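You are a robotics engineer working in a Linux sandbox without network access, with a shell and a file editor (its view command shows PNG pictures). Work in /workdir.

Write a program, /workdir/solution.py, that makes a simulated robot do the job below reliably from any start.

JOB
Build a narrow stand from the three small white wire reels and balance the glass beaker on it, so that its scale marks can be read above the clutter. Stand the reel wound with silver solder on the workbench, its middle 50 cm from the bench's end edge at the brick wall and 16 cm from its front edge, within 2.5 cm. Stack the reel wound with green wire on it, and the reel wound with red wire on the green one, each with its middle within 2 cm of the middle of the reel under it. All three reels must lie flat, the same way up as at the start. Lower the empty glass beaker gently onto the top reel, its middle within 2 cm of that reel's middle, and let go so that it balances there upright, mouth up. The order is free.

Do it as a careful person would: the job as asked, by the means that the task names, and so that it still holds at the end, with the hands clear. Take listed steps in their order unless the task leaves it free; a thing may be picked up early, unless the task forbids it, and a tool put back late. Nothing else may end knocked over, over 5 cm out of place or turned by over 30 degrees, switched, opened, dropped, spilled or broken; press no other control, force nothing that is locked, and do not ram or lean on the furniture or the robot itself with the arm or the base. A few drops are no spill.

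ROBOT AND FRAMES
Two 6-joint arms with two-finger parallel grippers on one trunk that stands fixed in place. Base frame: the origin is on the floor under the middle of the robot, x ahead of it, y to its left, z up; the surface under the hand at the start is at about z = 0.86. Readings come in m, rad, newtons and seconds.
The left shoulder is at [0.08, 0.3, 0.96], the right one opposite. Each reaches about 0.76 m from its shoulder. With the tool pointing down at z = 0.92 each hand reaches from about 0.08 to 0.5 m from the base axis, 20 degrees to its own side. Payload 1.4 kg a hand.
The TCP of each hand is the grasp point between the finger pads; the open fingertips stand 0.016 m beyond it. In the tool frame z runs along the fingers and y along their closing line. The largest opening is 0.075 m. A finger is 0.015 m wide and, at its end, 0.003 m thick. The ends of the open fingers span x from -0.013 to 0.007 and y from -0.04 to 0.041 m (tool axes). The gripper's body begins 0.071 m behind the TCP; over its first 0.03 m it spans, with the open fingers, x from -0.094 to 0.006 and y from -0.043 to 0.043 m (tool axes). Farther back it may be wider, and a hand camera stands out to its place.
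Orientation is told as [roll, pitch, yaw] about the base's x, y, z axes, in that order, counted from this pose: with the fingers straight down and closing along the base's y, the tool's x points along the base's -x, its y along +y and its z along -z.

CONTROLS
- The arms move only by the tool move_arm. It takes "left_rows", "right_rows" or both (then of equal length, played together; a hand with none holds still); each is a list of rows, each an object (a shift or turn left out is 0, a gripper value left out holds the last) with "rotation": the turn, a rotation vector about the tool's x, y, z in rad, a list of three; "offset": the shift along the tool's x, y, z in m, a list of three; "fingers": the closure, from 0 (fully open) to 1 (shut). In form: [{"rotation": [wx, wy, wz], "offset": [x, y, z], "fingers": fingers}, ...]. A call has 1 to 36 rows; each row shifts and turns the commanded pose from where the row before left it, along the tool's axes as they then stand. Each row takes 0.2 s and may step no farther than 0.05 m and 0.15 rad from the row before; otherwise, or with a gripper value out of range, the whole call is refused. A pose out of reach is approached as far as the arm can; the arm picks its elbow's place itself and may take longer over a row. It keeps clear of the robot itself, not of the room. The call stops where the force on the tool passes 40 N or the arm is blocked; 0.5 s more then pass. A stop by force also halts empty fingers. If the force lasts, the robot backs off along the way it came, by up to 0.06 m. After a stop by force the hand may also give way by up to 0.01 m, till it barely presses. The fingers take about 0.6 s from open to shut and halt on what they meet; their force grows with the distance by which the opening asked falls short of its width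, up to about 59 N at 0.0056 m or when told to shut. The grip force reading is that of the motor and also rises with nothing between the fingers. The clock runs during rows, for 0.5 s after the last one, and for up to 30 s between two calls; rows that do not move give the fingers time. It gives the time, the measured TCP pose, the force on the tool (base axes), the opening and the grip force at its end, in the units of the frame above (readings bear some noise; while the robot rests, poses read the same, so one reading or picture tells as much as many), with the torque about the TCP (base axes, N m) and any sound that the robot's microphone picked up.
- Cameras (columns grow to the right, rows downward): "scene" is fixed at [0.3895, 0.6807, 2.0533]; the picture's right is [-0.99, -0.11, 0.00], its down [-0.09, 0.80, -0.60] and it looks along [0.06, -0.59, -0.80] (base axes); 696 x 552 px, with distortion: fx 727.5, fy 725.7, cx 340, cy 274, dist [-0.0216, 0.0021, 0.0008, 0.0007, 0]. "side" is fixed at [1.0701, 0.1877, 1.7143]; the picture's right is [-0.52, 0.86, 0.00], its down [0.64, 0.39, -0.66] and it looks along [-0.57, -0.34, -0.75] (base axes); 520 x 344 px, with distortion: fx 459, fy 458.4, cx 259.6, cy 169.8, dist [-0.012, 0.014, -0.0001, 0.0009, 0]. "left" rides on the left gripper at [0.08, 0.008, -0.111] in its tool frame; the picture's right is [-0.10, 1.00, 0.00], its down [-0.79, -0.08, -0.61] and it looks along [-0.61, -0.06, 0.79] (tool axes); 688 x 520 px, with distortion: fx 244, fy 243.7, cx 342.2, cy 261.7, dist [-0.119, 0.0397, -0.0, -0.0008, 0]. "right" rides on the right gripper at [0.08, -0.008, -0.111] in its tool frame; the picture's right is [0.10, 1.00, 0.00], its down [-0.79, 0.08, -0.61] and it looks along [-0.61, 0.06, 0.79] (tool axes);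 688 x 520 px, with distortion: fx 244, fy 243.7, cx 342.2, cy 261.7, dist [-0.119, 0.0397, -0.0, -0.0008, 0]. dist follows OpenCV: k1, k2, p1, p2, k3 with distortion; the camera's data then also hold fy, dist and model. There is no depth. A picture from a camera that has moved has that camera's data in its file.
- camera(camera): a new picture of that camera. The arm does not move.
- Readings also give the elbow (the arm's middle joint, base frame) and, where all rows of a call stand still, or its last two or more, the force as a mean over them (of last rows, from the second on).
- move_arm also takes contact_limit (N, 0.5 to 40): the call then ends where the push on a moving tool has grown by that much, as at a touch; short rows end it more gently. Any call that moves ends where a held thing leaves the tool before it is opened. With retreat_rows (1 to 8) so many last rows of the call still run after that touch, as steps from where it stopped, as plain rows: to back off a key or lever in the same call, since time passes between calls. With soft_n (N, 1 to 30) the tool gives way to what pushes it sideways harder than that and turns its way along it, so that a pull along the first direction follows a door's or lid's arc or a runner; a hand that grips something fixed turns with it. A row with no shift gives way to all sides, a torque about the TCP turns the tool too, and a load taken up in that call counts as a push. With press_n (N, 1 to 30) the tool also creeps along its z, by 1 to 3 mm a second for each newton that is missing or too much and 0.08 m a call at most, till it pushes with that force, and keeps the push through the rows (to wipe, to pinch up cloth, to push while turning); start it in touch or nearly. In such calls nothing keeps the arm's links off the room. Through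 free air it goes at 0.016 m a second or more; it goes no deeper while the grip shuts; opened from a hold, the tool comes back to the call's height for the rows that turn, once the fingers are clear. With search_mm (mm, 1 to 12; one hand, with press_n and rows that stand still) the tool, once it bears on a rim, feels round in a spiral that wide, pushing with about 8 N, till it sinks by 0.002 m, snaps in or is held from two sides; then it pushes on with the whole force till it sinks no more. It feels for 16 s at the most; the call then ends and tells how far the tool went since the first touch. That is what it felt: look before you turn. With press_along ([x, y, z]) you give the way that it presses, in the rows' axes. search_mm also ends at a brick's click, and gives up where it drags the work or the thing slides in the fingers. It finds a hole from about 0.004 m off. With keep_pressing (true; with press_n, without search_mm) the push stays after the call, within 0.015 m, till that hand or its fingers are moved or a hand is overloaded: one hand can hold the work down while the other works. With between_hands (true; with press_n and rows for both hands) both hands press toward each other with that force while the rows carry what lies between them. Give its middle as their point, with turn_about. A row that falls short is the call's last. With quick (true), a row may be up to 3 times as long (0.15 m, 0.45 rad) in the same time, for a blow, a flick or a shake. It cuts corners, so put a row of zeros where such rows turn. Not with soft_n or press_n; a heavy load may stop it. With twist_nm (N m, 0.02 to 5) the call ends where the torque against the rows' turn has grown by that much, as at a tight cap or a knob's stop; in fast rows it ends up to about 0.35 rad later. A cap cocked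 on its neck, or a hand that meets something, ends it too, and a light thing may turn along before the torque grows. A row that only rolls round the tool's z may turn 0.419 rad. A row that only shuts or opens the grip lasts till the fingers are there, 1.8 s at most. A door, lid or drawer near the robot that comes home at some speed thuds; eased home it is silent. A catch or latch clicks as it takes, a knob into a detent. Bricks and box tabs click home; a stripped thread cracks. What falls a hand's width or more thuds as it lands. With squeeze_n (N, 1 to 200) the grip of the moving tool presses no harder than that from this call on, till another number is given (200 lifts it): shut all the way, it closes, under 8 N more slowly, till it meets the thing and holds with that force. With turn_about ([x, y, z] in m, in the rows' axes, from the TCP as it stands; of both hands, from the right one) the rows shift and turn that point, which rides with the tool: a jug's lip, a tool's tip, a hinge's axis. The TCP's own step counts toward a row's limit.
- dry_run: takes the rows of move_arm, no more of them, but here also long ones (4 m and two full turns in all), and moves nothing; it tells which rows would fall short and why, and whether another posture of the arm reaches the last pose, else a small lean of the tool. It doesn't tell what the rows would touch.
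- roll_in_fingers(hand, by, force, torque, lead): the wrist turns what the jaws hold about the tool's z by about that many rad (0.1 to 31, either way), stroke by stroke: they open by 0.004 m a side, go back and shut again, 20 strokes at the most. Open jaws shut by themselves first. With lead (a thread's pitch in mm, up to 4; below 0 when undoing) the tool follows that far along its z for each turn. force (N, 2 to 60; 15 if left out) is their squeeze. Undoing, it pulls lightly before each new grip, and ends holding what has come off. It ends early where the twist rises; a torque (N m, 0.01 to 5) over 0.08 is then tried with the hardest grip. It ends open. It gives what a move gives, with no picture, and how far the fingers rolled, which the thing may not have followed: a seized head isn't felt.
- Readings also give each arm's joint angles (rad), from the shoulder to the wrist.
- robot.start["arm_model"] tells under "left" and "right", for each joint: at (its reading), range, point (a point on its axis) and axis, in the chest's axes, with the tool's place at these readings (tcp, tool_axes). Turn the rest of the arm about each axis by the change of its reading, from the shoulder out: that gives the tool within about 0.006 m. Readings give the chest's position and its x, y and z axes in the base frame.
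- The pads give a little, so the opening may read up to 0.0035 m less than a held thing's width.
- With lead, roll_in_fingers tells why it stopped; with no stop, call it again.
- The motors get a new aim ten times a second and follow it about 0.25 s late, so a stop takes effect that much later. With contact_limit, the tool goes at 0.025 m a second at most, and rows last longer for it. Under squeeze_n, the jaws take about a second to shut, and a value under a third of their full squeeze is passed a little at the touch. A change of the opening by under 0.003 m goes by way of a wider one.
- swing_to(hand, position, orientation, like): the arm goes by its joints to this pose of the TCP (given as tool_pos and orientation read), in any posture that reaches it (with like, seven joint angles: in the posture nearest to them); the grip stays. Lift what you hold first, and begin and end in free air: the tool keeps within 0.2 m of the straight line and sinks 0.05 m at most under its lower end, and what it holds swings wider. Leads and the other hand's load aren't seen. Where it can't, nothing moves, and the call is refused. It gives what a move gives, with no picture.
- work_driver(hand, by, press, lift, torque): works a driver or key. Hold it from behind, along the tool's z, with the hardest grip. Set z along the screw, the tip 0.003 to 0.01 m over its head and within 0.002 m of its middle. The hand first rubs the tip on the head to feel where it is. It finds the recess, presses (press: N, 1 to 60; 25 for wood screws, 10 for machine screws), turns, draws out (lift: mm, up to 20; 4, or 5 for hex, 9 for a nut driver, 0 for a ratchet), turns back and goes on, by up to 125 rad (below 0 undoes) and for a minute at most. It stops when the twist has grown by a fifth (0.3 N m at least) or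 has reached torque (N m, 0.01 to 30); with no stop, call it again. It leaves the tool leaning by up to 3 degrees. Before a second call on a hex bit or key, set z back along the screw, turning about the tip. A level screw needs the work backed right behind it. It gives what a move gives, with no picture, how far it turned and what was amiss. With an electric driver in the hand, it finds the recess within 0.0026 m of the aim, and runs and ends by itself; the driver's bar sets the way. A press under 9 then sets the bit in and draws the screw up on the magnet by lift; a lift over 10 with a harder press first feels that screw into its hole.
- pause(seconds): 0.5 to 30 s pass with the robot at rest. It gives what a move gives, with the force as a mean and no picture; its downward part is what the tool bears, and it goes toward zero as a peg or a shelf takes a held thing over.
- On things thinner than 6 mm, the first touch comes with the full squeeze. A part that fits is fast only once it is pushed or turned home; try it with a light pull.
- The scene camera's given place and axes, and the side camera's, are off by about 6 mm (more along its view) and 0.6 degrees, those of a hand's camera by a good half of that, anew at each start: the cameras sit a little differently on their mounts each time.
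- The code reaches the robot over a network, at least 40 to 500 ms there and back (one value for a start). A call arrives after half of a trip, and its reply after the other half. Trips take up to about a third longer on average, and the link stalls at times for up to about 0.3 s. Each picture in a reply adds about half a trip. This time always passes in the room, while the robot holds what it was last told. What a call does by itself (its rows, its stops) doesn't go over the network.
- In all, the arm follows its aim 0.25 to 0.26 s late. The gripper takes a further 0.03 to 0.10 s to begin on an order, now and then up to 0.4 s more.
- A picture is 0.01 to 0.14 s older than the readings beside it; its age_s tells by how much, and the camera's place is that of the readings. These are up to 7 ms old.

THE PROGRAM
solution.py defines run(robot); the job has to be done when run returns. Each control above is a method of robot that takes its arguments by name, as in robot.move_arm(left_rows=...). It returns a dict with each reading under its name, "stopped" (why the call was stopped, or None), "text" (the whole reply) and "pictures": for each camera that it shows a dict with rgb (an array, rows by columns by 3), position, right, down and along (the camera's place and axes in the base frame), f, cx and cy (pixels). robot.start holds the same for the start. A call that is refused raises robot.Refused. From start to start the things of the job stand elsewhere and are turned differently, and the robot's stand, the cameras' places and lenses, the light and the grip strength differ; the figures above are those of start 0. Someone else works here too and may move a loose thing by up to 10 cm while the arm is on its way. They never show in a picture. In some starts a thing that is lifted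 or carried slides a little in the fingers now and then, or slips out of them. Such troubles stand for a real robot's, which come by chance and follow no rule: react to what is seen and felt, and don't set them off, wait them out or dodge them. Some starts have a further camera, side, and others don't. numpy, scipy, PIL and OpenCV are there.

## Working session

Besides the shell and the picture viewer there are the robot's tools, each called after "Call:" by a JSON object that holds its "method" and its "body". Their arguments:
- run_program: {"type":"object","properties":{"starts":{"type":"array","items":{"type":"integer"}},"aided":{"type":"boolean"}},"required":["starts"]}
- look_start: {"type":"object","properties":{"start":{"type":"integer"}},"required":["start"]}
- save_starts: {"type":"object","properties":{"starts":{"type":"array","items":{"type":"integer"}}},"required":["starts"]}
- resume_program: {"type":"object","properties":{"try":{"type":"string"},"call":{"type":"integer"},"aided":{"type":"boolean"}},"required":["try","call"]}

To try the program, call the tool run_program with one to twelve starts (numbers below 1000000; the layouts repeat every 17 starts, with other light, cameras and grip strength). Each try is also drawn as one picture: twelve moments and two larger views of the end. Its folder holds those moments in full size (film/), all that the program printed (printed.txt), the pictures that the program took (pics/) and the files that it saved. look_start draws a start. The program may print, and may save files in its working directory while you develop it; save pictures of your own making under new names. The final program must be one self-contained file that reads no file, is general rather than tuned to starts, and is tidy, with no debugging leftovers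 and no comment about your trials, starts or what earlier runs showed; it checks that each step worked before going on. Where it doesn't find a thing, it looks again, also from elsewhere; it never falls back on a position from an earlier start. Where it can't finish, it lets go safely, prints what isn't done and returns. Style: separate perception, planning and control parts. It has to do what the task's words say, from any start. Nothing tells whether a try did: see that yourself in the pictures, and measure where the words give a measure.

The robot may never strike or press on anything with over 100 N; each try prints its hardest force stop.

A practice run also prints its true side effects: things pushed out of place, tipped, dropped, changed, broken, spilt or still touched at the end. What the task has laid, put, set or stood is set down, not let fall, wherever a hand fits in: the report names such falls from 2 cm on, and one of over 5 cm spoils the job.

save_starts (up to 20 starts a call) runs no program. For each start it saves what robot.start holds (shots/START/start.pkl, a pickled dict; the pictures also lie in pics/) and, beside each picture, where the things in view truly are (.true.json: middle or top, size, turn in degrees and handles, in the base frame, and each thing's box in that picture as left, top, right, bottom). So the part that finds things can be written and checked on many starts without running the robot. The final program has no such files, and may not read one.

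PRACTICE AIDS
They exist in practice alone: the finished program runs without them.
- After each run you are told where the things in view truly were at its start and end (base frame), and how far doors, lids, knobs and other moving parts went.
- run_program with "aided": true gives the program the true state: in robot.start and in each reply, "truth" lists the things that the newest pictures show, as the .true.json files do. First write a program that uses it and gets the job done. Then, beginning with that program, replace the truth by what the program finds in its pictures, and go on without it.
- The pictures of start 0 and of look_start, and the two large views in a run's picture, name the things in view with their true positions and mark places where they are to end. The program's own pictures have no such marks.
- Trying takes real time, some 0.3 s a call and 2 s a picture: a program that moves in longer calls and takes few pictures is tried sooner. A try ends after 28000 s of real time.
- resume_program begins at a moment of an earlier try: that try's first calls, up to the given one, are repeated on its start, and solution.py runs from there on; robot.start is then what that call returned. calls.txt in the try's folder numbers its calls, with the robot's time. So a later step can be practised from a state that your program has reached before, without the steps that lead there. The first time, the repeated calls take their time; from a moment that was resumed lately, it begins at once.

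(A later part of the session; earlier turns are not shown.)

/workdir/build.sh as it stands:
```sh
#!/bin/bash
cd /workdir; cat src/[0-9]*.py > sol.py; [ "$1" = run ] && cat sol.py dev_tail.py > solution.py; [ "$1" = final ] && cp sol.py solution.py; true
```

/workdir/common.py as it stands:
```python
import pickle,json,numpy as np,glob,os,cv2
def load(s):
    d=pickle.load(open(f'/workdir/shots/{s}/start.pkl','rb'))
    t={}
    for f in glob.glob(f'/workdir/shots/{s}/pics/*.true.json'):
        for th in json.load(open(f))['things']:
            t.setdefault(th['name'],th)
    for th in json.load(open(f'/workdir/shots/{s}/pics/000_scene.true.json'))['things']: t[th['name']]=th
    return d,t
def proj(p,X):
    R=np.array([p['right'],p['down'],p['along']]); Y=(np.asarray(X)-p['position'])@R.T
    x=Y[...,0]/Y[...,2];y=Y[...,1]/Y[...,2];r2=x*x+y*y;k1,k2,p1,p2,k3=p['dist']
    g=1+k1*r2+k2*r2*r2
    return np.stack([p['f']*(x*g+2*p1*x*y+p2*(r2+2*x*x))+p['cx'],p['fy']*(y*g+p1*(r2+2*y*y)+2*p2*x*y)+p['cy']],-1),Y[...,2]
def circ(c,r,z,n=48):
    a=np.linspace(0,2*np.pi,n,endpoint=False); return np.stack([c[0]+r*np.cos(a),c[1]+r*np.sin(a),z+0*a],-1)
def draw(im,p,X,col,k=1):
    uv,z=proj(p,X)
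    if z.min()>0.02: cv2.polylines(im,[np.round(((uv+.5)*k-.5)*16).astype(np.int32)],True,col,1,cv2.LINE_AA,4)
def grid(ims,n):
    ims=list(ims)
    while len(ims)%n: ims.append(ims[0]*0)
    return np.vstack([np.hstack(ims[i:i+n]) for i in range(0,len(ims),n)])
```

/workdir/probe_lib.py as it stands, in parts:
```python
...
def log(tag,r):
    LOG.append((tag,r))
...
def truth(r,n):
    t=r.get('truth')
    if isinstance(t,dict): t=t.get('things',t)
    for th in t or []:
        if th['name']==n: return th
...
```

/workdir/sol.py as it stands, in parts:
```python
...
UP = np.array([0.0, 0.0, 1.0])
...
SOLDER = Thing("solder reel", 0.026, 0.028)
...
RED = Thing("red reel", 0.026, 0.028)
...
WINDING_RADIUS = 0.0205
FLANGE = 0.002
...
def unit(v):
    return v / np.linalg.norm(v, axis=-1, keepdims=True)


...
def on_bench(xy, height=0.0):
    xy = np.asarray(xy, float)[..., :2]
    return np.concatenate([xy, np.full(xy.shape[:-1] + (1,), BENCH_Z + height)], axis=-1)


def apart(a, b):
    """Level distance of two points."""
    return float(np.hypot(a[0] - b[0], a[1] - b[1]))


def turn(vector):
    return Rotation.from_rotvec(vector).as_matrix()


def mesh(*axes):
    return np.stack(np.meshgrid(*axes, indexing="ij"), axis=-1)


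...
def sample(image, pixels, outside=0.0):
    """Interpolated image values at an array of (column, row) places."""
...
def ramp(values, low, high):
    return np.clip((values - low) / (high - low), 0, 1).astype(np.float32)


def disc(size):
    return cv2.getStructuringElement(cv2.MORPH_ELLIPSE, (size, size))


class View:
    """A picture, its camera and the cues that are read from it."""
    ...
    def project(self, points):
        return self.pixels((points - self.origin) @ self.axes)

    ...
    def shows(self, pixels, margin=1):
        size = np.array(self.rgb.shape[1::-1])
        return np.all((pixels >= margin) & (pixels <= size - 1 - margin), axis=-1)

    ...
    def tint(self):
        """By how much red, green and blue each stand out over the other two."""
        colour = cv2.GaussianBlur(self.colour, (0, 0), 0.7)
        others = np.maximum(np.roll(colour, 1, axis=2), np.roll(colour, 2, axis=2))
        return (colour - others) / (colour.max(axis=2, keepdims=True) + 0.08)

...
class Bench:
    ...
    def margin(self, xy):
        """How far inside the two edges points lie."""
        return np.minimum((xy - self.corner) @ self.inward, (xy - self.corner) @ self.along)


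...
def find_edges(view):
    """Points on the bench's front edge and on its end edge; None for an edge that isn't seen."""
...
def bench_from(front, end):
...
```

```bash
cd /workdir; cat > src/12_things.py <<'E'
STEP, DARK_INSIDE, DARK_LINE = range(3)
GOOD_MATCH = 0.5


@dataclass
class Sighting:
    """The middle of a thing's foot, its axis, and the share of its outline that was seen."""
    foot: np.ndarray
    axis: np.ndarray
    match: float


def facing(feet, axis, eye):
    """Frames (axes in rows) of round things: toward the eye, across, and up their axis."""
    toward = eye - feet
    toward = unit(toward - (toward @ axis)[..., None] * axis)
    return np.stack([toward, np.cross(axis, toward), np.broadcast_to(axis, toward.shape)], -2)


def ring(radius, height, degrees):
    radius, height, angle = np.broadcast_arrays(radius, height, np.radians(degrees))
    return np.stack([radius * np.cos(angle), radius * np.sin(angle), height], -1)


def likeness(view, thing, feet, axis):
    """How much the picture looks like the thing standing at each of many places (at most 1)."""
    frames = facing(feet, axis, view.origin)
    eye = np.einsum("nij,nj->ni", frames, view.origin - feet)
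    to_camera = (frames @ view.axes).astype(np.float32)
    origins = ((feet - view.origin) @ view.axes).astype(np.float32)[:, None]

    def read(image, points, outside=0.0):
        return sample(image, view.pixels(points.astype(np.float32) @ to_camera + origins), outside)

    around = np.arange(0, 360, 10.0)
    if not thing.is_reel:
        lines = cv2.GaussianBlur(cv2.dilate(view.lines, disc(3)), (0, 0), 1.0)
        graze = np.degrees(np.arccos(np.minimum(thing.radius / eye[:, :1], 1)))
        sides, heights = graze * np.repeat([-1, 1], 8), np.tile(np.linspace(0.01, 0.08, 8), 2)
        rim, wide, narrow = (read(lines, ring(thing.radius + grow, thing.height, around))
                             for grow in (0, 0.009, -0.009))
        wall, beside = (read(lines, ring(thing.radius + grow, heights, sides))
                        for grow in (-0.001, 0.007))
        clear = ramp(read(view.darkness, ring(0.02, thing.height, around[::3])), 0.6, 0.35)
        return ((0.7 * (rim - 0.35 * (wide + narrow)).mean(1) + 0.3 * (wall - beside).mean(1))
                * (0.5 + 0.5 * clear.mean(1)))

    angles = np.linspace(-66, 66, 12)
    slope = np.maximum(eye[:, 2:] - thing.height, 0) / np.maximum(eye[:, :1] - thing.radius, 1e-3)
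    across, toward = (WINDING_RADIUS * f(np.radians(angles)) for f in (np.sin, np.cos))
    eaves = np.sqrt(thing.radius ** 2 - across ** 2) - toward
    bare = np.maximum(thing.height - 2 * FLANGE - eaves * slope, 0)
    if thing is SOLDER:
        wire = ramp(view.darkness, 0.15, 0.45) * ramp(view.tint.max(axis=2), 0.16, 0.08)
        weights = bare * (0.15 + np.abs(across) / WINDING_RADIUS)
    else:
        wire = ramp(view.tint[..., 0 if thing is RED else 1], 0.02, 0.2 if thing is RED else 0.12)
        weights = bare
    band = np.mean([read(wire, ring(WINDING_RADIUS, FLANGE + share * bare, angles))
                    for share in (0.25, 0.5, 0.75)], axis=0)
    band = (band * weights).sum(1) / np.maximum(weights.sum(1), 0.03)
    pale = view.whiteness * ramp(view.darkness, 0.45, 0.25) * (1 - wire)
    lid = np.concatenate([ring(0.021, thing.height, around[::2]),
                          ring(0.009, thing.height, around[::6])])
    skirt = np.concatenate([ring(0.028, 0.0, np.linspace(-80, 80, 9)),
                            ring(0.027, 0.012, [-85, 85]), ring(0.027, 0.006, [-85, 85])])
    return band * read(pale, lid).mean(1) ** 2 * (1 - read(wire, skirt, 0.5).mean(1)) ** 2


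def hidden_by(points, eye, radius, low, high):
    """Whether an upright solid cylinder stands between points and the eye."""
    rays = eye - points
    rise = np.where(np.abs(rays[:, 2]) < 1e-6, 1e-6, rays[:, 2])
    ends = np.clip(np.sort([(low - points[:, 2]) / rise, (high - points[:, 2]) / rise], 0), 0, 1)
    nearest = -(points[:, :2] * rays[:, :2]).sum(1) / (rays[:, :2] ** 2).sum(1)
    passing = points[:, :2] + np.clip(nearest, *ends)[:, None] * rays[:, :2]
    return (ends[1] > ends[0] + 1e-6) & (np.linalg.norm(passing, axis=1) < radius)


def outline(thing, eye, covered):
    """The visible outline in the thing's facing frame: points, ways, kinds of edge, weights."""
    def arc(radius, height, first, last, count, kind, weight):
        angles = np.linspace(first, last, count)
        return ring(radius, height, angles), ring(1.0, 0.0, angles + 90), kind, weight

    def sides(radius, low, high, count, kind, weight):
        sign = np.repeat([-1.0, 1.0], count)
        graze = np.degrees(np.arccos(min(radius / eye[0], 1)))
        heights = np.tile(np.linspace(low, high, count), 2)
        return ring(radius, heights, sign * graze), sign[:, None] * UP, kind, weight

    def under_lid(piece):
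        shown = ~hidden_by(piece[0], eye, thing.radius + 0.001, eaves, thing.height)
        return piece[0][shown], piece[1][shown], *piece[2:]

    eaves = thing.height - FLANGE
    if thing.is_reel:
        pieces = [arc(thing.radius, eaves, -42, 42, 18, STEP, 1.0),
                  under_lid(sides(WINDING_RADIUS, 0.005, eaves - 0.003, 12, DARK_INSIDE, 1.0)),
                  under_lid(arc(WINDING_RADIUS, FLANGE, -70, 70, 22, STEP, 1.0)),
                  under_lid(arc(thing.radius, FLANGE / 4, -85, 85, 24, DARK_LINE, 0.4))]
        if not covered:
            pieces.append(arc(thing.radius, thing.height, 75, 285, 32, STEP, 0.4))
    else:
        pieces = [arc(thing.radius - 0.0003, thing.height - 0.001, 0, 354, 60, DARK_LINE, 1.0),
                  sides(thing.radius - 0.001, 0.008, 0.085, 22, DARK_LINE, 1.0),
                  arc(thing.radius - 0.002, 0.001, -70, 70, 20, DARK_LINE, 0.5)]
    points, ways, kinds, weights = zip(*pieces)
    counts = [len(p) for p in points]
    return (np.concatenate(points), np.concatenate(ways),
            np.repeat(kinds, counts), np.repeat(weights, counts))


def nearest_edges(view, pixels, normals, kinds, reach):
    """For outline pixels: how far along their normals the likeliest edge is, and how clear."""
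    shifts = np.arange(-reach - 3, reach + 3.1, 0.25)
    profile = sample(view.grey, pixels[:, None] + shifts[:, None] * normals[:, None], np.nan)
    level = np.maximum(ndimage.maximum_filter1d(np.nan_to_num(profile), 17, axis=1), 0.25)
    rise = (np.roll(profile, -5, 1) - np.roll(profile, 5, 1)) / level
    dip = (np.minimum(np.roll(profile, -9, 1), np.roll(profile, 9, 1)) - profile) / level
    answer = np.nan_to_num(np.choose(kinds[:, None], [np.abs(rise), rise, 1.5 * dip]))
    peaks = (answer >= np.roll(answer, 1, 1)) & (answer >= np.roll(answer, -1, 1))
    clear = np.where(peaks & (np.abs(shifts) <= reach), np.maximum(answer, 0), 0)
    best = (np.sqrt(clear) * np.exp(-0.5 * (shifts / reach) ** 2)).argmax(axis=1)
    return shifts[best], clear[np.arange(len(best)), best]


def fit_outline(view, thing, foot, axis, loose, covered=False):
    """Draw the thing's outline onto the picture's edges.

    `loose` tells how far the height (m) and the axis (rad) may be off what is given.
    """
    tilts = facing(foot, axis, view.origin)[:2]
    stiffness = 1 / np.array([0.05, 0.05, loose[0], loose[1], loose[1]])

    def pose(change):
        return foot + change[:3], unit(axis + change[3:] @ tilts)

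    def drawn(change, points):
        place, upward = pose(change)
        return view.project(place + points @ facing(place, upward, view.origin))

    def misfit(change, points, targets, normals, trust):
        gaps = ((drawn(change, points) - targets) * normals).sum(1)
        softened = np.sign(gaps) * np.sqrt(np.log1p(gaps ** 2))
        return np.concatenate([softened * trust, change * stiffness])

    size = view.focal[0] * thing.radius / np.linalg.norm(foot - view.origin)
    change = np.zeros(5)
    for share in (0.16, 0.12, 0.08, 0.06, 0.04):
        place, upward = pose(change)
        eye = facing(place, upward, view.origin) @ (view.origin - place)
        points, ways, kinds, weights = outline(thing, eye, covered)
        pixels = drawn(change, points)
        normals = unit(drawn(change, points + 1e-4 * ways) - pixels + 1e-9)[:, ::-1] * [-1, 1]
        shifts, clear = nearest_edges(view, pixels, normals, kinds, max(share * size, 2.0))
        seen = ramp(clear / weights ** 2, 0.02, 0.2 if thing.is_reel else 0.08)
        targets = pixels + shifts[:, None] * normals
        change = least_squares(misfit, change, x_scale=[1e-3] * 3 + [0.02] * 2, max_nfev=15,
                               args=(points, targets, normals, np.sqrt(weights * seen))).x
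    gaps = ((drawn(change, points) - targets) * normals).sum(1)
    weights = weights * np.where(view.shows(pixels, 4), 1, 0.3)
    match = np.average(seen * ramp(np.abs(gaps), 1.2 + size / 40, 0.5), weights=weights)
    return Sighting(*pose(change), float(match))


def find_thing(view, thing, feet, axis, loose, tries=3, least=0.15):
    """Sightings of the thing near the likeliest of the given places, the best first."""
    feet = feet[view.shows(view.project(feet + axis * thing.height), 5)]
    if not len(feet):
        return []
    scores = np.concatenate([likeness(view, thing, part, axis)
                             for part in np.array_split(feet, len(feet) // 8000 + 1)])
    pixels = view.project(feet)
    found = []
    for _ in range(tries):
        best = scores.argmax()
        if scores[best] < least:
            break
        sighting = fit_outline(view, thing, feet[best], axis, loose)
        score = likeness(view, thing, sighting.foot[None], sighting.axis)[0]
        if sighting.match >= GOOD_MATCH and score >= least:
            found.append((score * sighting.match, sighting))
        size = view.focal[0] * thing.radius / np.linalg.norm(feet[best] - view.origin)
        scores[np.linalg.norm(pixels - pixels[best], axis=1) < size / 2] = 0
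    return sorted(found, key=lambda pair: -pair[0])


E
./build.sh; cat > t_find.py <<'E'
from common import *
import sol,time,sys
N={sol.SOLDER:'solder reel',sol.GREEN:'green wire reel',sol.RED:'red wire reel',sol.BEAKER:'lab beaker'}
def one(a):
    s,c=a
    d,t=load(s); g=np.array(t['workbench right end']['top'])+[-.03,.17,0]
    if c not in d['pictures']: print(s,'no',c); return
    v=sol.View(d['pictures'][c]); f,e=sol.find_edges(v)
    if e is None: print(s,c,'no edge'); return
    b=sol.bench_from(f,e); off=b.goal-g
    feet=sol.on_bench(sol.mesh(np.arange(.3,.85,.003),np.arange(-.55,.45,.003)).reshape(-1,2)); feet=feet[b.margin(feet[:,:2])>0]
    out=[]
    for th,n in N.items():
        r=sol.find_thing(v,th,feet,sol.UP,(1e-4,1e-3))
        tr=np.array(t[n]['centre'])
        ok=[x for x in r if sol.apart(x[1].foot-off,tr)<.03]; bad=[x for x in r if sol.apart(x[1].foot-off,tr)>=.03]
        so=ok[0][0] if ok else 0; sb=bad[0][0] if bad else 0
        if so<sb*1.5 or so<.15: print(s,c,n,'true %.2f false %.2f'%(so,sb),bad and (bad[0][1].foot-b.goal+[.55,-.1,0])[:2].round(2),flush=True)
        out.append(list((ok[0][1].foot-off-tr)[:2]*1000)+[so,ok[0][1].match] if ok else [np.nan]*4)
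    return out
if __name__=='__main__':
  from multiprocessing import Pool
  np.set_printoptions(suppress=True,precision=2)
  for c in sys.argv[1:]:
    t0=time.time()
    with Pool(2) as p: R=np.array([x for x in p.map(one,[(s,c) for s in sorted(int(x) for x in os.listdir('shots'))]) if x])
    print(c,time.time()-t0,len(R)); print(np.hstack([np.nanmean(R,0),np.nanstd(R,0)[:,:2],np.nanmax(abs(R),0)[:,:2],np.nanmin(R,0)[:,2:]]))
E
export OMP_NUM_THREADS=1 OPENBLAS_NUM_THREADS=1; python3 t_find.py scene side
```

```text
9 scene solder reel true 0.00 false 0.00 []
2 scene lab beaker true 0.00 false 0.00 []
5 scene lab beaker true 0.00 false 0.00 []
7 scene solder reel true 0.40 false 0.29 [ 0.5  -0.25]
16 scene lab beaker true 0.00 false 0.00 []
19 scene lab beaker true 0.00 false 0.00 []
21 scene solder reel true 0.19 false 0.23 [0.73 0.42]
22 scene lab beaker true 0.00 false 0.00 []
30 scene lab beaker true 0.00 false 0.00 []
31 scene solder reel true 0.00 false 0.00 []
23 scene red wire reel true 0.00 false 0.00 []
1007 scene solder reel true 0.25 false 0.23 [ 0.49 -0.24]
36 scene lab beaker true 0.00 false 0.00 []
1001 scene solder reel true 0.00 false 0.00 []
1010 scene solder reel true 0.19 false 0.21 [ 0.49 -0.26]
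1010 scene green wire reel true 0.00 false 0.33 [ 0.79 -0.11]
1012 scene green wire reel true 0.31 false 0.26 [ 0.8 -0.1]
1019 scene lab beaker true 0.00 false 0.00 []
1017 scene red wire reel true 0.00 false 0.00 []
1017 scene lab beaker true 0.00 false 0.00 []
1018 scene solder reel true 0.00 false 0.00 []
scene 84.0692994594574 57
[[-0.17 -0.09  0.32  0.69  2.37  5.44  7.04 12.15  0.16  0.5 ]
 [-0.29  0.1   0.72  0.79  1.6   5.75  5.17 11.87  0.31  0.7 ]
 [-0.09  0.77  0.68  0.74  2.1   9.8   5.75 19.14  0.23  0.6 ]
 [ 0.17  1.22  0.42  0.6   2.69  9.69  5.95 20.17  0.27  0.51]]
9 side solder reel true 0.25 false 0.23 [0.74 0.32]
2 side solder reel true 0.36 false 0.39 [ 0.49 -0.21]
10 side solder reel true 0.23 false 0.18 [0.74 0.32]
3 side solder reel true 0.35 false 0.28 [ 0.5  -0.27]
4 side solder reel true 0.00 false 0.00 []
6 side solder reel true 0.24 false 0.22 [ 0.5  -0.27]
7 side solder reel true 0.00 false 0.44 [ 0.49 -0.25]
17 side solder reel true 0.25 false 0.21 [0.74 0.33]
18 side solder reel true 0.26 false 0.18 [ 0.53 -0.24]
18 side lab beaker true 0.00 false 0.00 []
27 side solder reel true 0.00 false 0.00 []
27 side red wire reel true 0.00 false 0.14 [ 0.77 -0.47]
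30 side solder reel true 0.21 false 0.19 [0.74 0.33]
23 side green wire reel true 0.34 false 0.26 [ 0.8 -0.1]
32 side red wire reel true 0.09 false 0.00 []
33 side solder reel true 0.26 false 0.18 [0.74 0.32]
34 side solder reel true 0.00 false 0.00 []
34 side green wire reel true 0.00 false 0.00 []
1005 side solder reel true 0.00 false 0.17 [ 0.79 -0.1 ]
1005 side green wire reel true 0.00 false 0.27 [ 0.8 -0.1]
36 side solder reel true 0.26 false 0.27 [ 0.49 -0.2 ]
1007 side solder reel true 0.27 false 0.19 [0.49 0.1 ]
1008 side solder reel true 0.11 false 0.21 [ 0.5  -0.24]
1001 side solder reel true 0.09 false 0.15 [ 0.5  -0.22]
1001 side green wire reel true 0.34 false 0.25 [ 0.8  -0.09]
1009 side solder reel true 0.19 false 0.20 [0.74 0.32]
1002 side solder reel true 0.00 false 0.28 [ 0.5  -0.24]
1010 side solder reel true 0.00 false 0.34 [ 0.5  -0.25]
1011 side solder reel true 0.00 false 0.00 []
1011 side green wire reel true 0.00 false 0.21 [ 0.8  -0.09]
1019 side solder reel true 0.00 false 0.19 [ 0.73 -0.23]
1019 side lab beaker true 0.00 false 0.00 []
1012 side solder reel true 0.00 false 0.37 [ 0.84 -0.26]
1012 side green wire reel true 0.00 false 0.57 [ 0.73 -0.26]
1012 side red wire reel true 0.00 false 0.62 [0.75 0.07]
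1012 side lab beaker true 0.00 false 0.26 [0.86 0.13]
1013 side solder reel true 0.16 false 0.16 [0.75 0.34]
1015 side solder reel true 0.27 false 0.20 [0.74 0.31]
1015 side lab beaker true 0.00 false 0.00 []
1016 side lab beaker true 0.00 false 0.00 []
1017 side solder reel true 0.00 false 0.17 [0.85 0.41]
1017 side green wire reel true 0.00 false 0.37 [ 0.8 -0.1]
1018 side solder reel true 0.18 false 0.17 [0.74 0.33]
side 83.01228785514832 57
[[ 0.14  0.75  0.27  0.68  1.85  2.18  5.12  5.88  0.09  0.55]
 [-0.08  0.58  0.56  0.77  1.42  2.16  3.56  5.01  0.15  0.68]
 [-0.52  0.85  0.57  0.71  2.89  4.27 17.82 13.69  0.09  0.52]
 [-0.53  0.6   0.33  0.62  2.22  4.28  5.81 12.55  0.17  0.5 ]]
```

```bash
cd /workdir; python3 -c "
from common import *
import sol
C=[(9,'scene','solder reel'),(31,'scene','solder reel'),(1001,'scene','solder reel'),(1018,'scene','solder reel'),(23,'scene','red wire reel'),(1010,'scene','green wire reel'),(1017,'scene','red wire reel'),(21,'scene','solder reel'),
(2,'scene','lab beaker'),(5,'scene','lab beaker'),(16,'scene','lab beaker'),(19,'scene','lab beaker'),(22,'scene','lab beaker'),(30,'scene','lab beaker'),(1019,'scene','lab beaker'),(1017,'scene','lab beaker'),
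(4,'side','solder reel'),(7,'side','solder reel'),(27,'side','solder reel'),(34,'side','solder reel'),(1005,'side','solder reel'),(1002,'side','solder reel'),(1010,'side','solder reel'),(1011,'side','solder reel')]
ims=[]
for s,c,n in C:
    d,t=load(s); p=d['pictures'][c]; uv,z=proj(p,np.array(t[n]['centre'])); w=int(p['f']*.14/z)
    ims.append(cv2.resize(cv2.getRectSubPix(p['rgb'][:,:,::-1].copy(),(w,w),tuple(uv)),(150,150),interpolation=cv2.INTER_CUBIC))
d,t=load(1012);p=d['pictures']['side'];im=p['rgb'][:,:,::-1].copy()
for pts in sol.find_edges(sol.View(p)):
    for q in proj(p,sol.on_bench(pts))[0]: cv2.circle(im,(int(q[0]),int(q[1])),1,(0,0,255))
cv2.imwrite('pics/a.png',np.hstack([grid(ims,8),cv2.resize(im,(680,450))]))
"
```

```text
(no output)
```

View /workdir/pics/a.png

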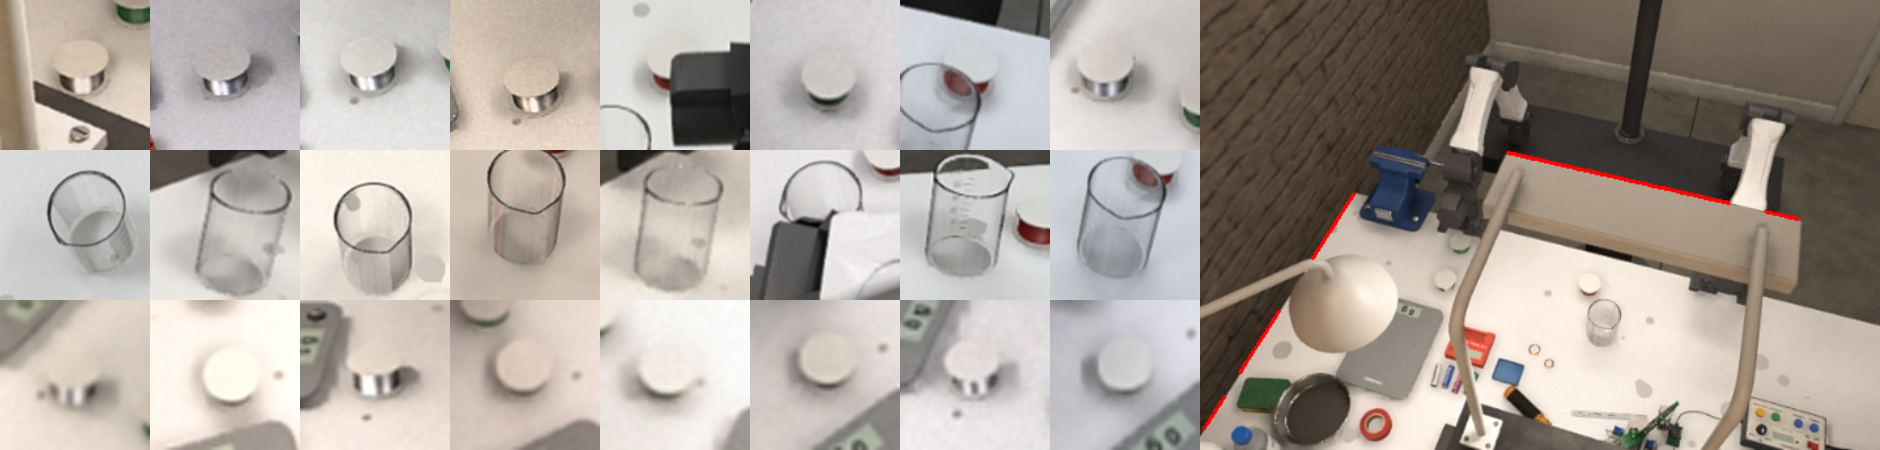

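```bash
cd /workdir; cat > t_hand.py <<'E'
from common import *
import sol,time,sys
from probe_lib import truth
N={'solder reel':sol.SOLDER,'green wire reel':sol.GREEN,'red wire reel':sol.RED,'lab beaker':sol.BEAKER}
sol.GOOD_MATCH=0.2
def overlay(v,th,s,size=300,covered=False):
    F=sol.facing(s.foot,s.axis,v.origin); P=sol.outline(th,F@(v.origin-s.foot),covered)[0]
    uv=v.project(s.foot+P@F); c=(uv.min(0)+uv.max(0))/2; w=(uv.max(0)-uv.min(0)).max()*1.2; k=size/w
    M=np.array([[-k,0,size/2+k*c[0]],[0,-k,size/2+k*c[1]]])
    im=cv2.warpAffine(v.rgb[:,:,::-1].astype(np.uint8),M,(size,size),flags=cv2.INTER_CUBIC)
    for q in uv@M[:,:2].T+M[:,2]: cv2.circle(im,(int(q[0]*16),int(q[1]*16)),16,(0,0,255),-1,cv2.LINE_AA,4)
    return im
def one(run):
    L=pickle.load(open(run+'/log.pkl','rb')); out=[];ims=[]
    for i,(tag,r) in enumerate(L):
        if not tag.startswith('cam:'): last=(tag,r); continue
        (c,p),=r['pictures'].items(); n=tag[4:]
        if c not in('left','right') or last[0]=='park' or not truth(r,n): continue
        v=sol.View(p); t=np.array(truth(r,n)['centre']); t[2]=.86
        g=np.arange(-.1,.1,.003); feet=t+sol.mesh(g,g,np.arange(-.024,.025,.008)).reshape(-1,3)
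        f=sol.find_thing(v,N[n],feet,sol.UP,(.02,.1),least=.1)
        if not f: out.append('%d %s none'%(i,n[:5])); continue
        sc,s=f[0]; tcp=np.array(last[1][c+'_tool_pos'])
        lev=sol.turn(np.cross(s.axis,sol.UP)); foot=tcp+lev@(s.foot-tcp)
        out.append('%d %s %s h %d y %.0f sc %.2f m %.2f err %s tilt %s'%(i,last[0][:3],n[:3],(tcp[2]-.86)*1000,tcp[1]*1000,sc,s.match,((foot-t)*1000).round().astype(int),np.degrees(s.axis[:2]).round(1)))
        if last[0]!='lat': ims.append(overlay(v,N[n],s))
    return out,ims
if __name__=='__main__':
  from multiprocessing import Pool
  with Pool(2) as p: R=p.map(one,['runs/005_start'+s for s in sys.argv[1:]])
  for k,(o,ims) in enumerate(R): print('\n'.join(o)); print(); cv2.imwrite(f'pics/h{k}.png',grid(ims,6))
E
export OMP_NUM_THREADS=1 OPENBLAS_NUM_THREADS=1; time python3 t_hand.py 2 9
```

```text
13 hov sol h 148 y -233 sc 0.12 m 0.36 err [34 -7 13] tilt [-8.2  6.8]
15 hov sol h 111 y -232 sc 0.27 m 0.48 err [ 0 10  0] tilt [7.3 8.6]
17 hov sol h 87 y -232 sc 0.26 m 0.51 err [-9  5  3] tilt [4.5 7.9]
19 hov sol h 63 y -232 sc 0.33 m 0.60 err [-8 -3  0] tilt [6.3 3.1]
23 green none
25 hov gre h 111 y -207 sc 0.90 m 0.91 err [  5   0 -10] tilt [2.4 0.8]
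27 hov gre h 86 y -206 sc 0.95 m 0.95 err [ 5  1 -9] tilt [2.3 1.2]
29 hov gre h 64 y -207 sc 0.93 m 0.94 err [ 5  1 -9] tilt [2.2 1.4]
31 lat gre h 62 y -203 sc 0.94 m 0.95 err [ 5  1 -8] tilt [2.2 1.3]
33 lat gre h 60 y -199 sc 0.94 m 0.94 err [ 4  0 -8] tilt [2. 1.]
35 lat gre h 59 y -196 sc 0.94 m 0.95 err [ 4  1 -8] tilt [2.  1.3]
37 lat gre h 59 y -198 sc 0.95 m 0.95 err [ 5 -1 -8] tilt [2.1 1.1]
39 lat gre h 59 y -200 sc 0.94 m 0.95 err [ 5 -2 -8] tilt [2.1 1.2]
41 lat gre h 59 y -205 sc 0.93 m 0.94 err [ 5 -2 -8] tilt [2.1 1.1]
43 lat gre h 59 y -209 sc 0.92 m 0.93 err [ 5 -1 -8] tilt [2.1 1. ]
45 lat gre h 58 y -213 sc 0.95 m 0.97 err [ 5 -1 -8] tilt [2.2 0.9]
47 lat gre h 57 y -211 sc 0.95 m 0.96 err [ 5  0 -8] tilt [2.2 0.9]
49 lat gre h 57 y -208 sc 0.94 m 0.94 err [ 5  1 -8] tilt [2.3 1.2]
51 lat gre h 58 y -204 sc 0.95 m 0.96 err [ 4  0 -8] tilt [2.1 0.8]
56 hov red h 151 y 95 sc 0.64 m 0.82 err [ 0 -2  8] tilt [-1.6  0.9]
58 hov red h 112 y 93 sc 0.85 m 0.85 err [-2 -3  9] tilt [-2.2  0.5]
60 hov red h 87 y 93 sc 0.53 m 0.84 err [-1 -3  8] tilt [-2.1  0.9]
64  lab h 202 y 173 sc 0.35 m 0.65 err [ 1 -1  5] tilt [-3.5  0.7]
66  lab h 154 y 174 sc 0.27 m 0.61 err [  0  -1 -12] tilt [-4.6  1.1]
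68  lab h 118 y 174 sc 0.21 m 0.60 err [ 7 -4  9] tilt [-1.9 -0.2]
70  lab h 88 y 173 sc 0.15 m 0.49 err [ 5 -4 13] tilt [-2.9 -0. ]
72  lab h 82 y 170 sc 0.14 m 0.44 err [ 5 -4 14] tilt [-2.2  0.3]

13 hov sol h 150 y -309 sc 0.21 m 0.50 err [-3  7  0] tilt [-3.4 -0.8]
15 hov sol h 111 y -308 sc 0.31 m 0.51 err [-6 10 10] tilt [5.5 3.1]
17 hov sol h 89 y -309 sc 0.28 m 0.48 err [-6  8  8] tilt [4.5 3.7]
19 hov sol h 66 y -308 sc 0.32 m 0.55 err [-10  -2   5] tilt [ 1.8 -4.4]
23 hov gre h 149 y -314 sc 0.24 m 0.54 err [ 11  -4 -18] tilt [-2.8 -7.8]
25 hov gre h 111 y -314 sc 0.92 m 0.92 err [ 5  1 -3] tilt [ 1. -4.]
27 hov gre h 88 y -314 sc 0.93 m 0.93 err [ 5  1 -2] tilt [ 0.8 -4. ]
29 hov gre h 62 y -314 sc 0.95 m 0.96 err [ 4  1 -2] tilt [ 0.7 -3.7]
31 lat gre h 62 y -312 sc 0.95 m 0.96 err [ 4  3 -2] tilt [ 0.6 -3.7]
33 lat gre h 62 y -307 sc 0.95 m 0.95 err [ 4  2 -2] tilt [ 0.8 -3.9]
35 lat gre h 62 y -303 sc 0.96 m 0.96 err [ 4  2 -2] tilt [ 0.6 -3.8]
37 lat gre h 62 y -305 sc 0.97 m 0.97 err [ 4  1 -2] tilt [ 0.8 -3.9]
39 lat gre h 62 y -309 sc 0.95 m 0.95 err [ 4  1 -1] tilt [ 0.8 -3.9]
41 lat gre h 62 y -314 sc 0.95 m 0.96 err [ 5  1 -2] tilt [ 0.7 -3.9]
43 lat gre h 62 y -318 sc 0.94 m 0.95 err [ 5  1 -2] tilt [ 0.7 -4. ]
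45 lat gre h 62 y -322 sc 0.96 m 0.96 err [ 5  1 -1] tilt [ 0.8 -3.9]
47 lat gre h 62 y -320 sc 0.95 m 0.96 err [ 5  3 -2] tilt [ 0.7 -3.9]
49 lat gre h 62 y -315 sc 0.96 m 0.96 err [ 4  3 -2] tilt [ 0.7 -3.9]
51 lat gre h 62 y -311 sc 0.95 m 0.95 err [ 5  3 -2] tilt [ 0.8 -3.8]
56 red w none
58 hov red h 111 y 19 sc 0.91 m 0.91 err [ 7  5 -8] tilt [ 4.1 -1.8]
60 hov red h 88 y 19 sc 0.96 m 0.96 err [ 6  5 -8] tilt [ 3.9 -1.8]
64  lab h 201 y 100 sc 0.44 m 0.74 err [  2   6 -16] tilt [-0.9  0.7]
66  lab h 155 y 99 sc 0.16 m 0.66 err [  3   6 -18] tilt [-1.7  1.3]
68  lab h 115 y 99 sc 0.28 m 0.65 err [ 14   3 -11] tilt [ 4.7 -0.6]
70  lab h 85 y 99 sc 0.20 m 0.51 err [ 11   2 -12] tilt [ 1.4 -0.1]
72  lab h 80 y 94 sc 0.24 m 0.58 err [  8   2 -13] tilt [-1.   0.1]

real	0m15.869s
user	0m28.846s
sys	0m1.366s
```

View /workdir/pics/h1.png

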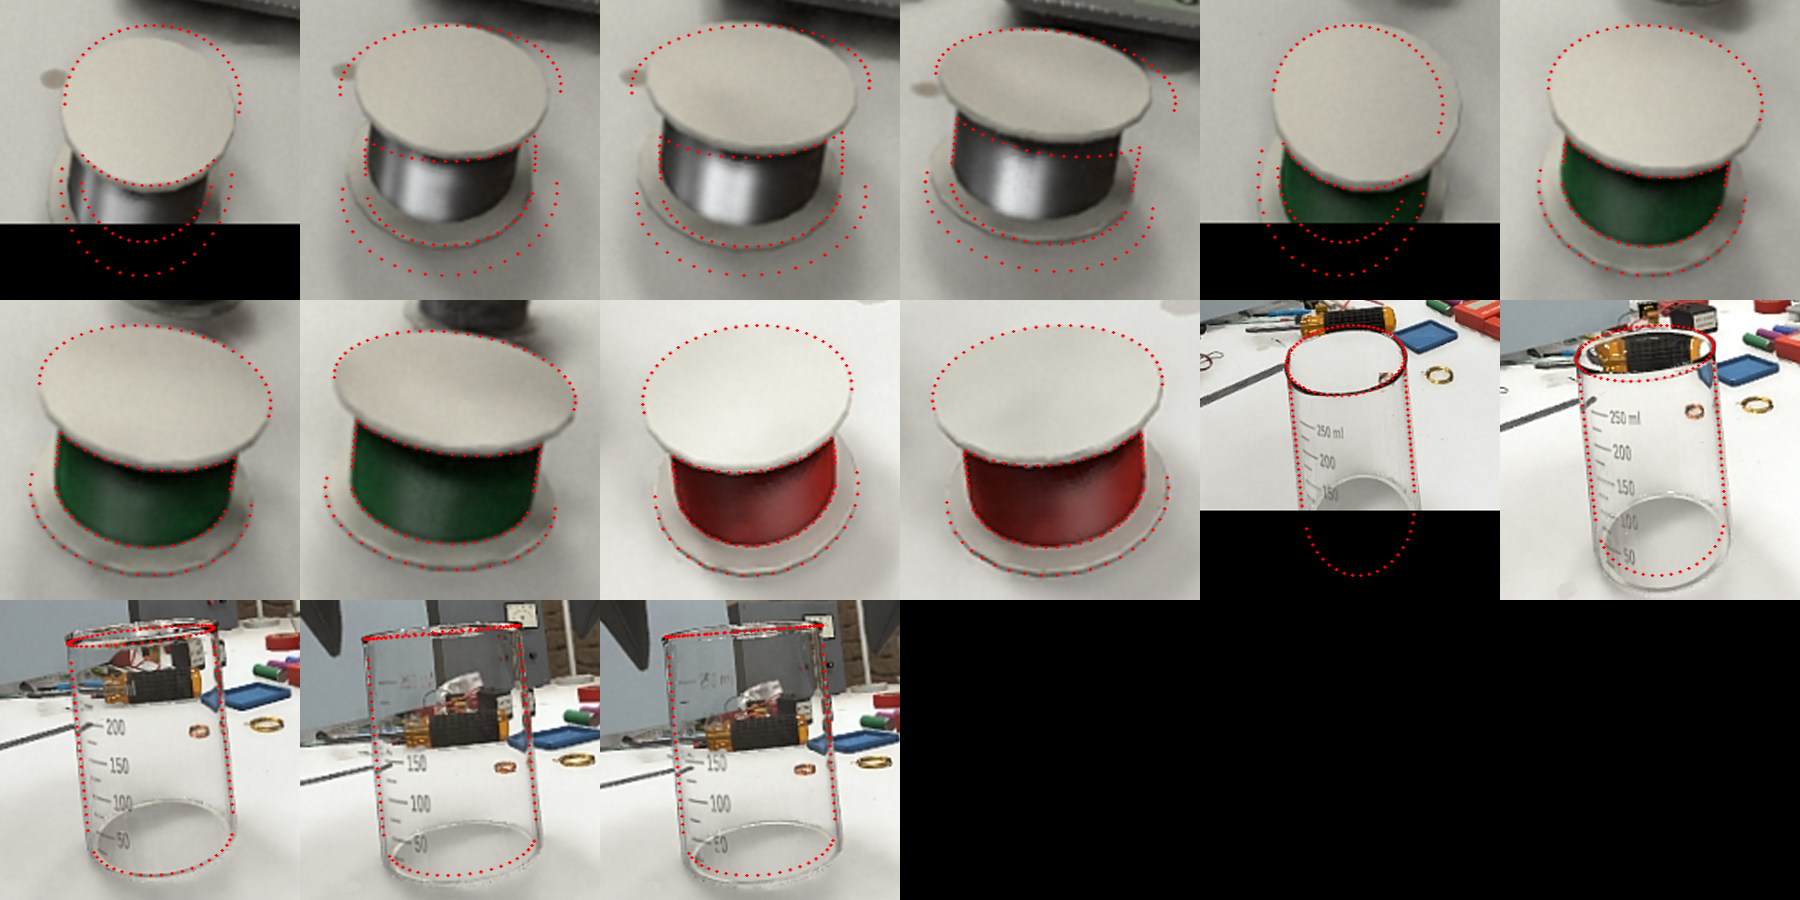

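```bash
cd /workdir; python3 -c "
from common import *
ims=[]
for s,i in [(2,66),(2,72),(3,66),(3,72),(7,66),(7,72),(13,66),(13,72)]:
    L=pickle.load(open(f'runs/005_start{s}/log.pkl','rb')); p=L[i][1]['pictures']['left']
    y0=0 if i==66 else 55
    ims.append(cv2.resize(p['rgb'][y0:y0+215,265:425,::-1][::-1,::-1],None,fx=3,fy=3,interpolation=cv2.INTER_CUBIC))
cv2.imwrite('pics/a.png',grid(ims,4))
"
```

```text
(no output)
```

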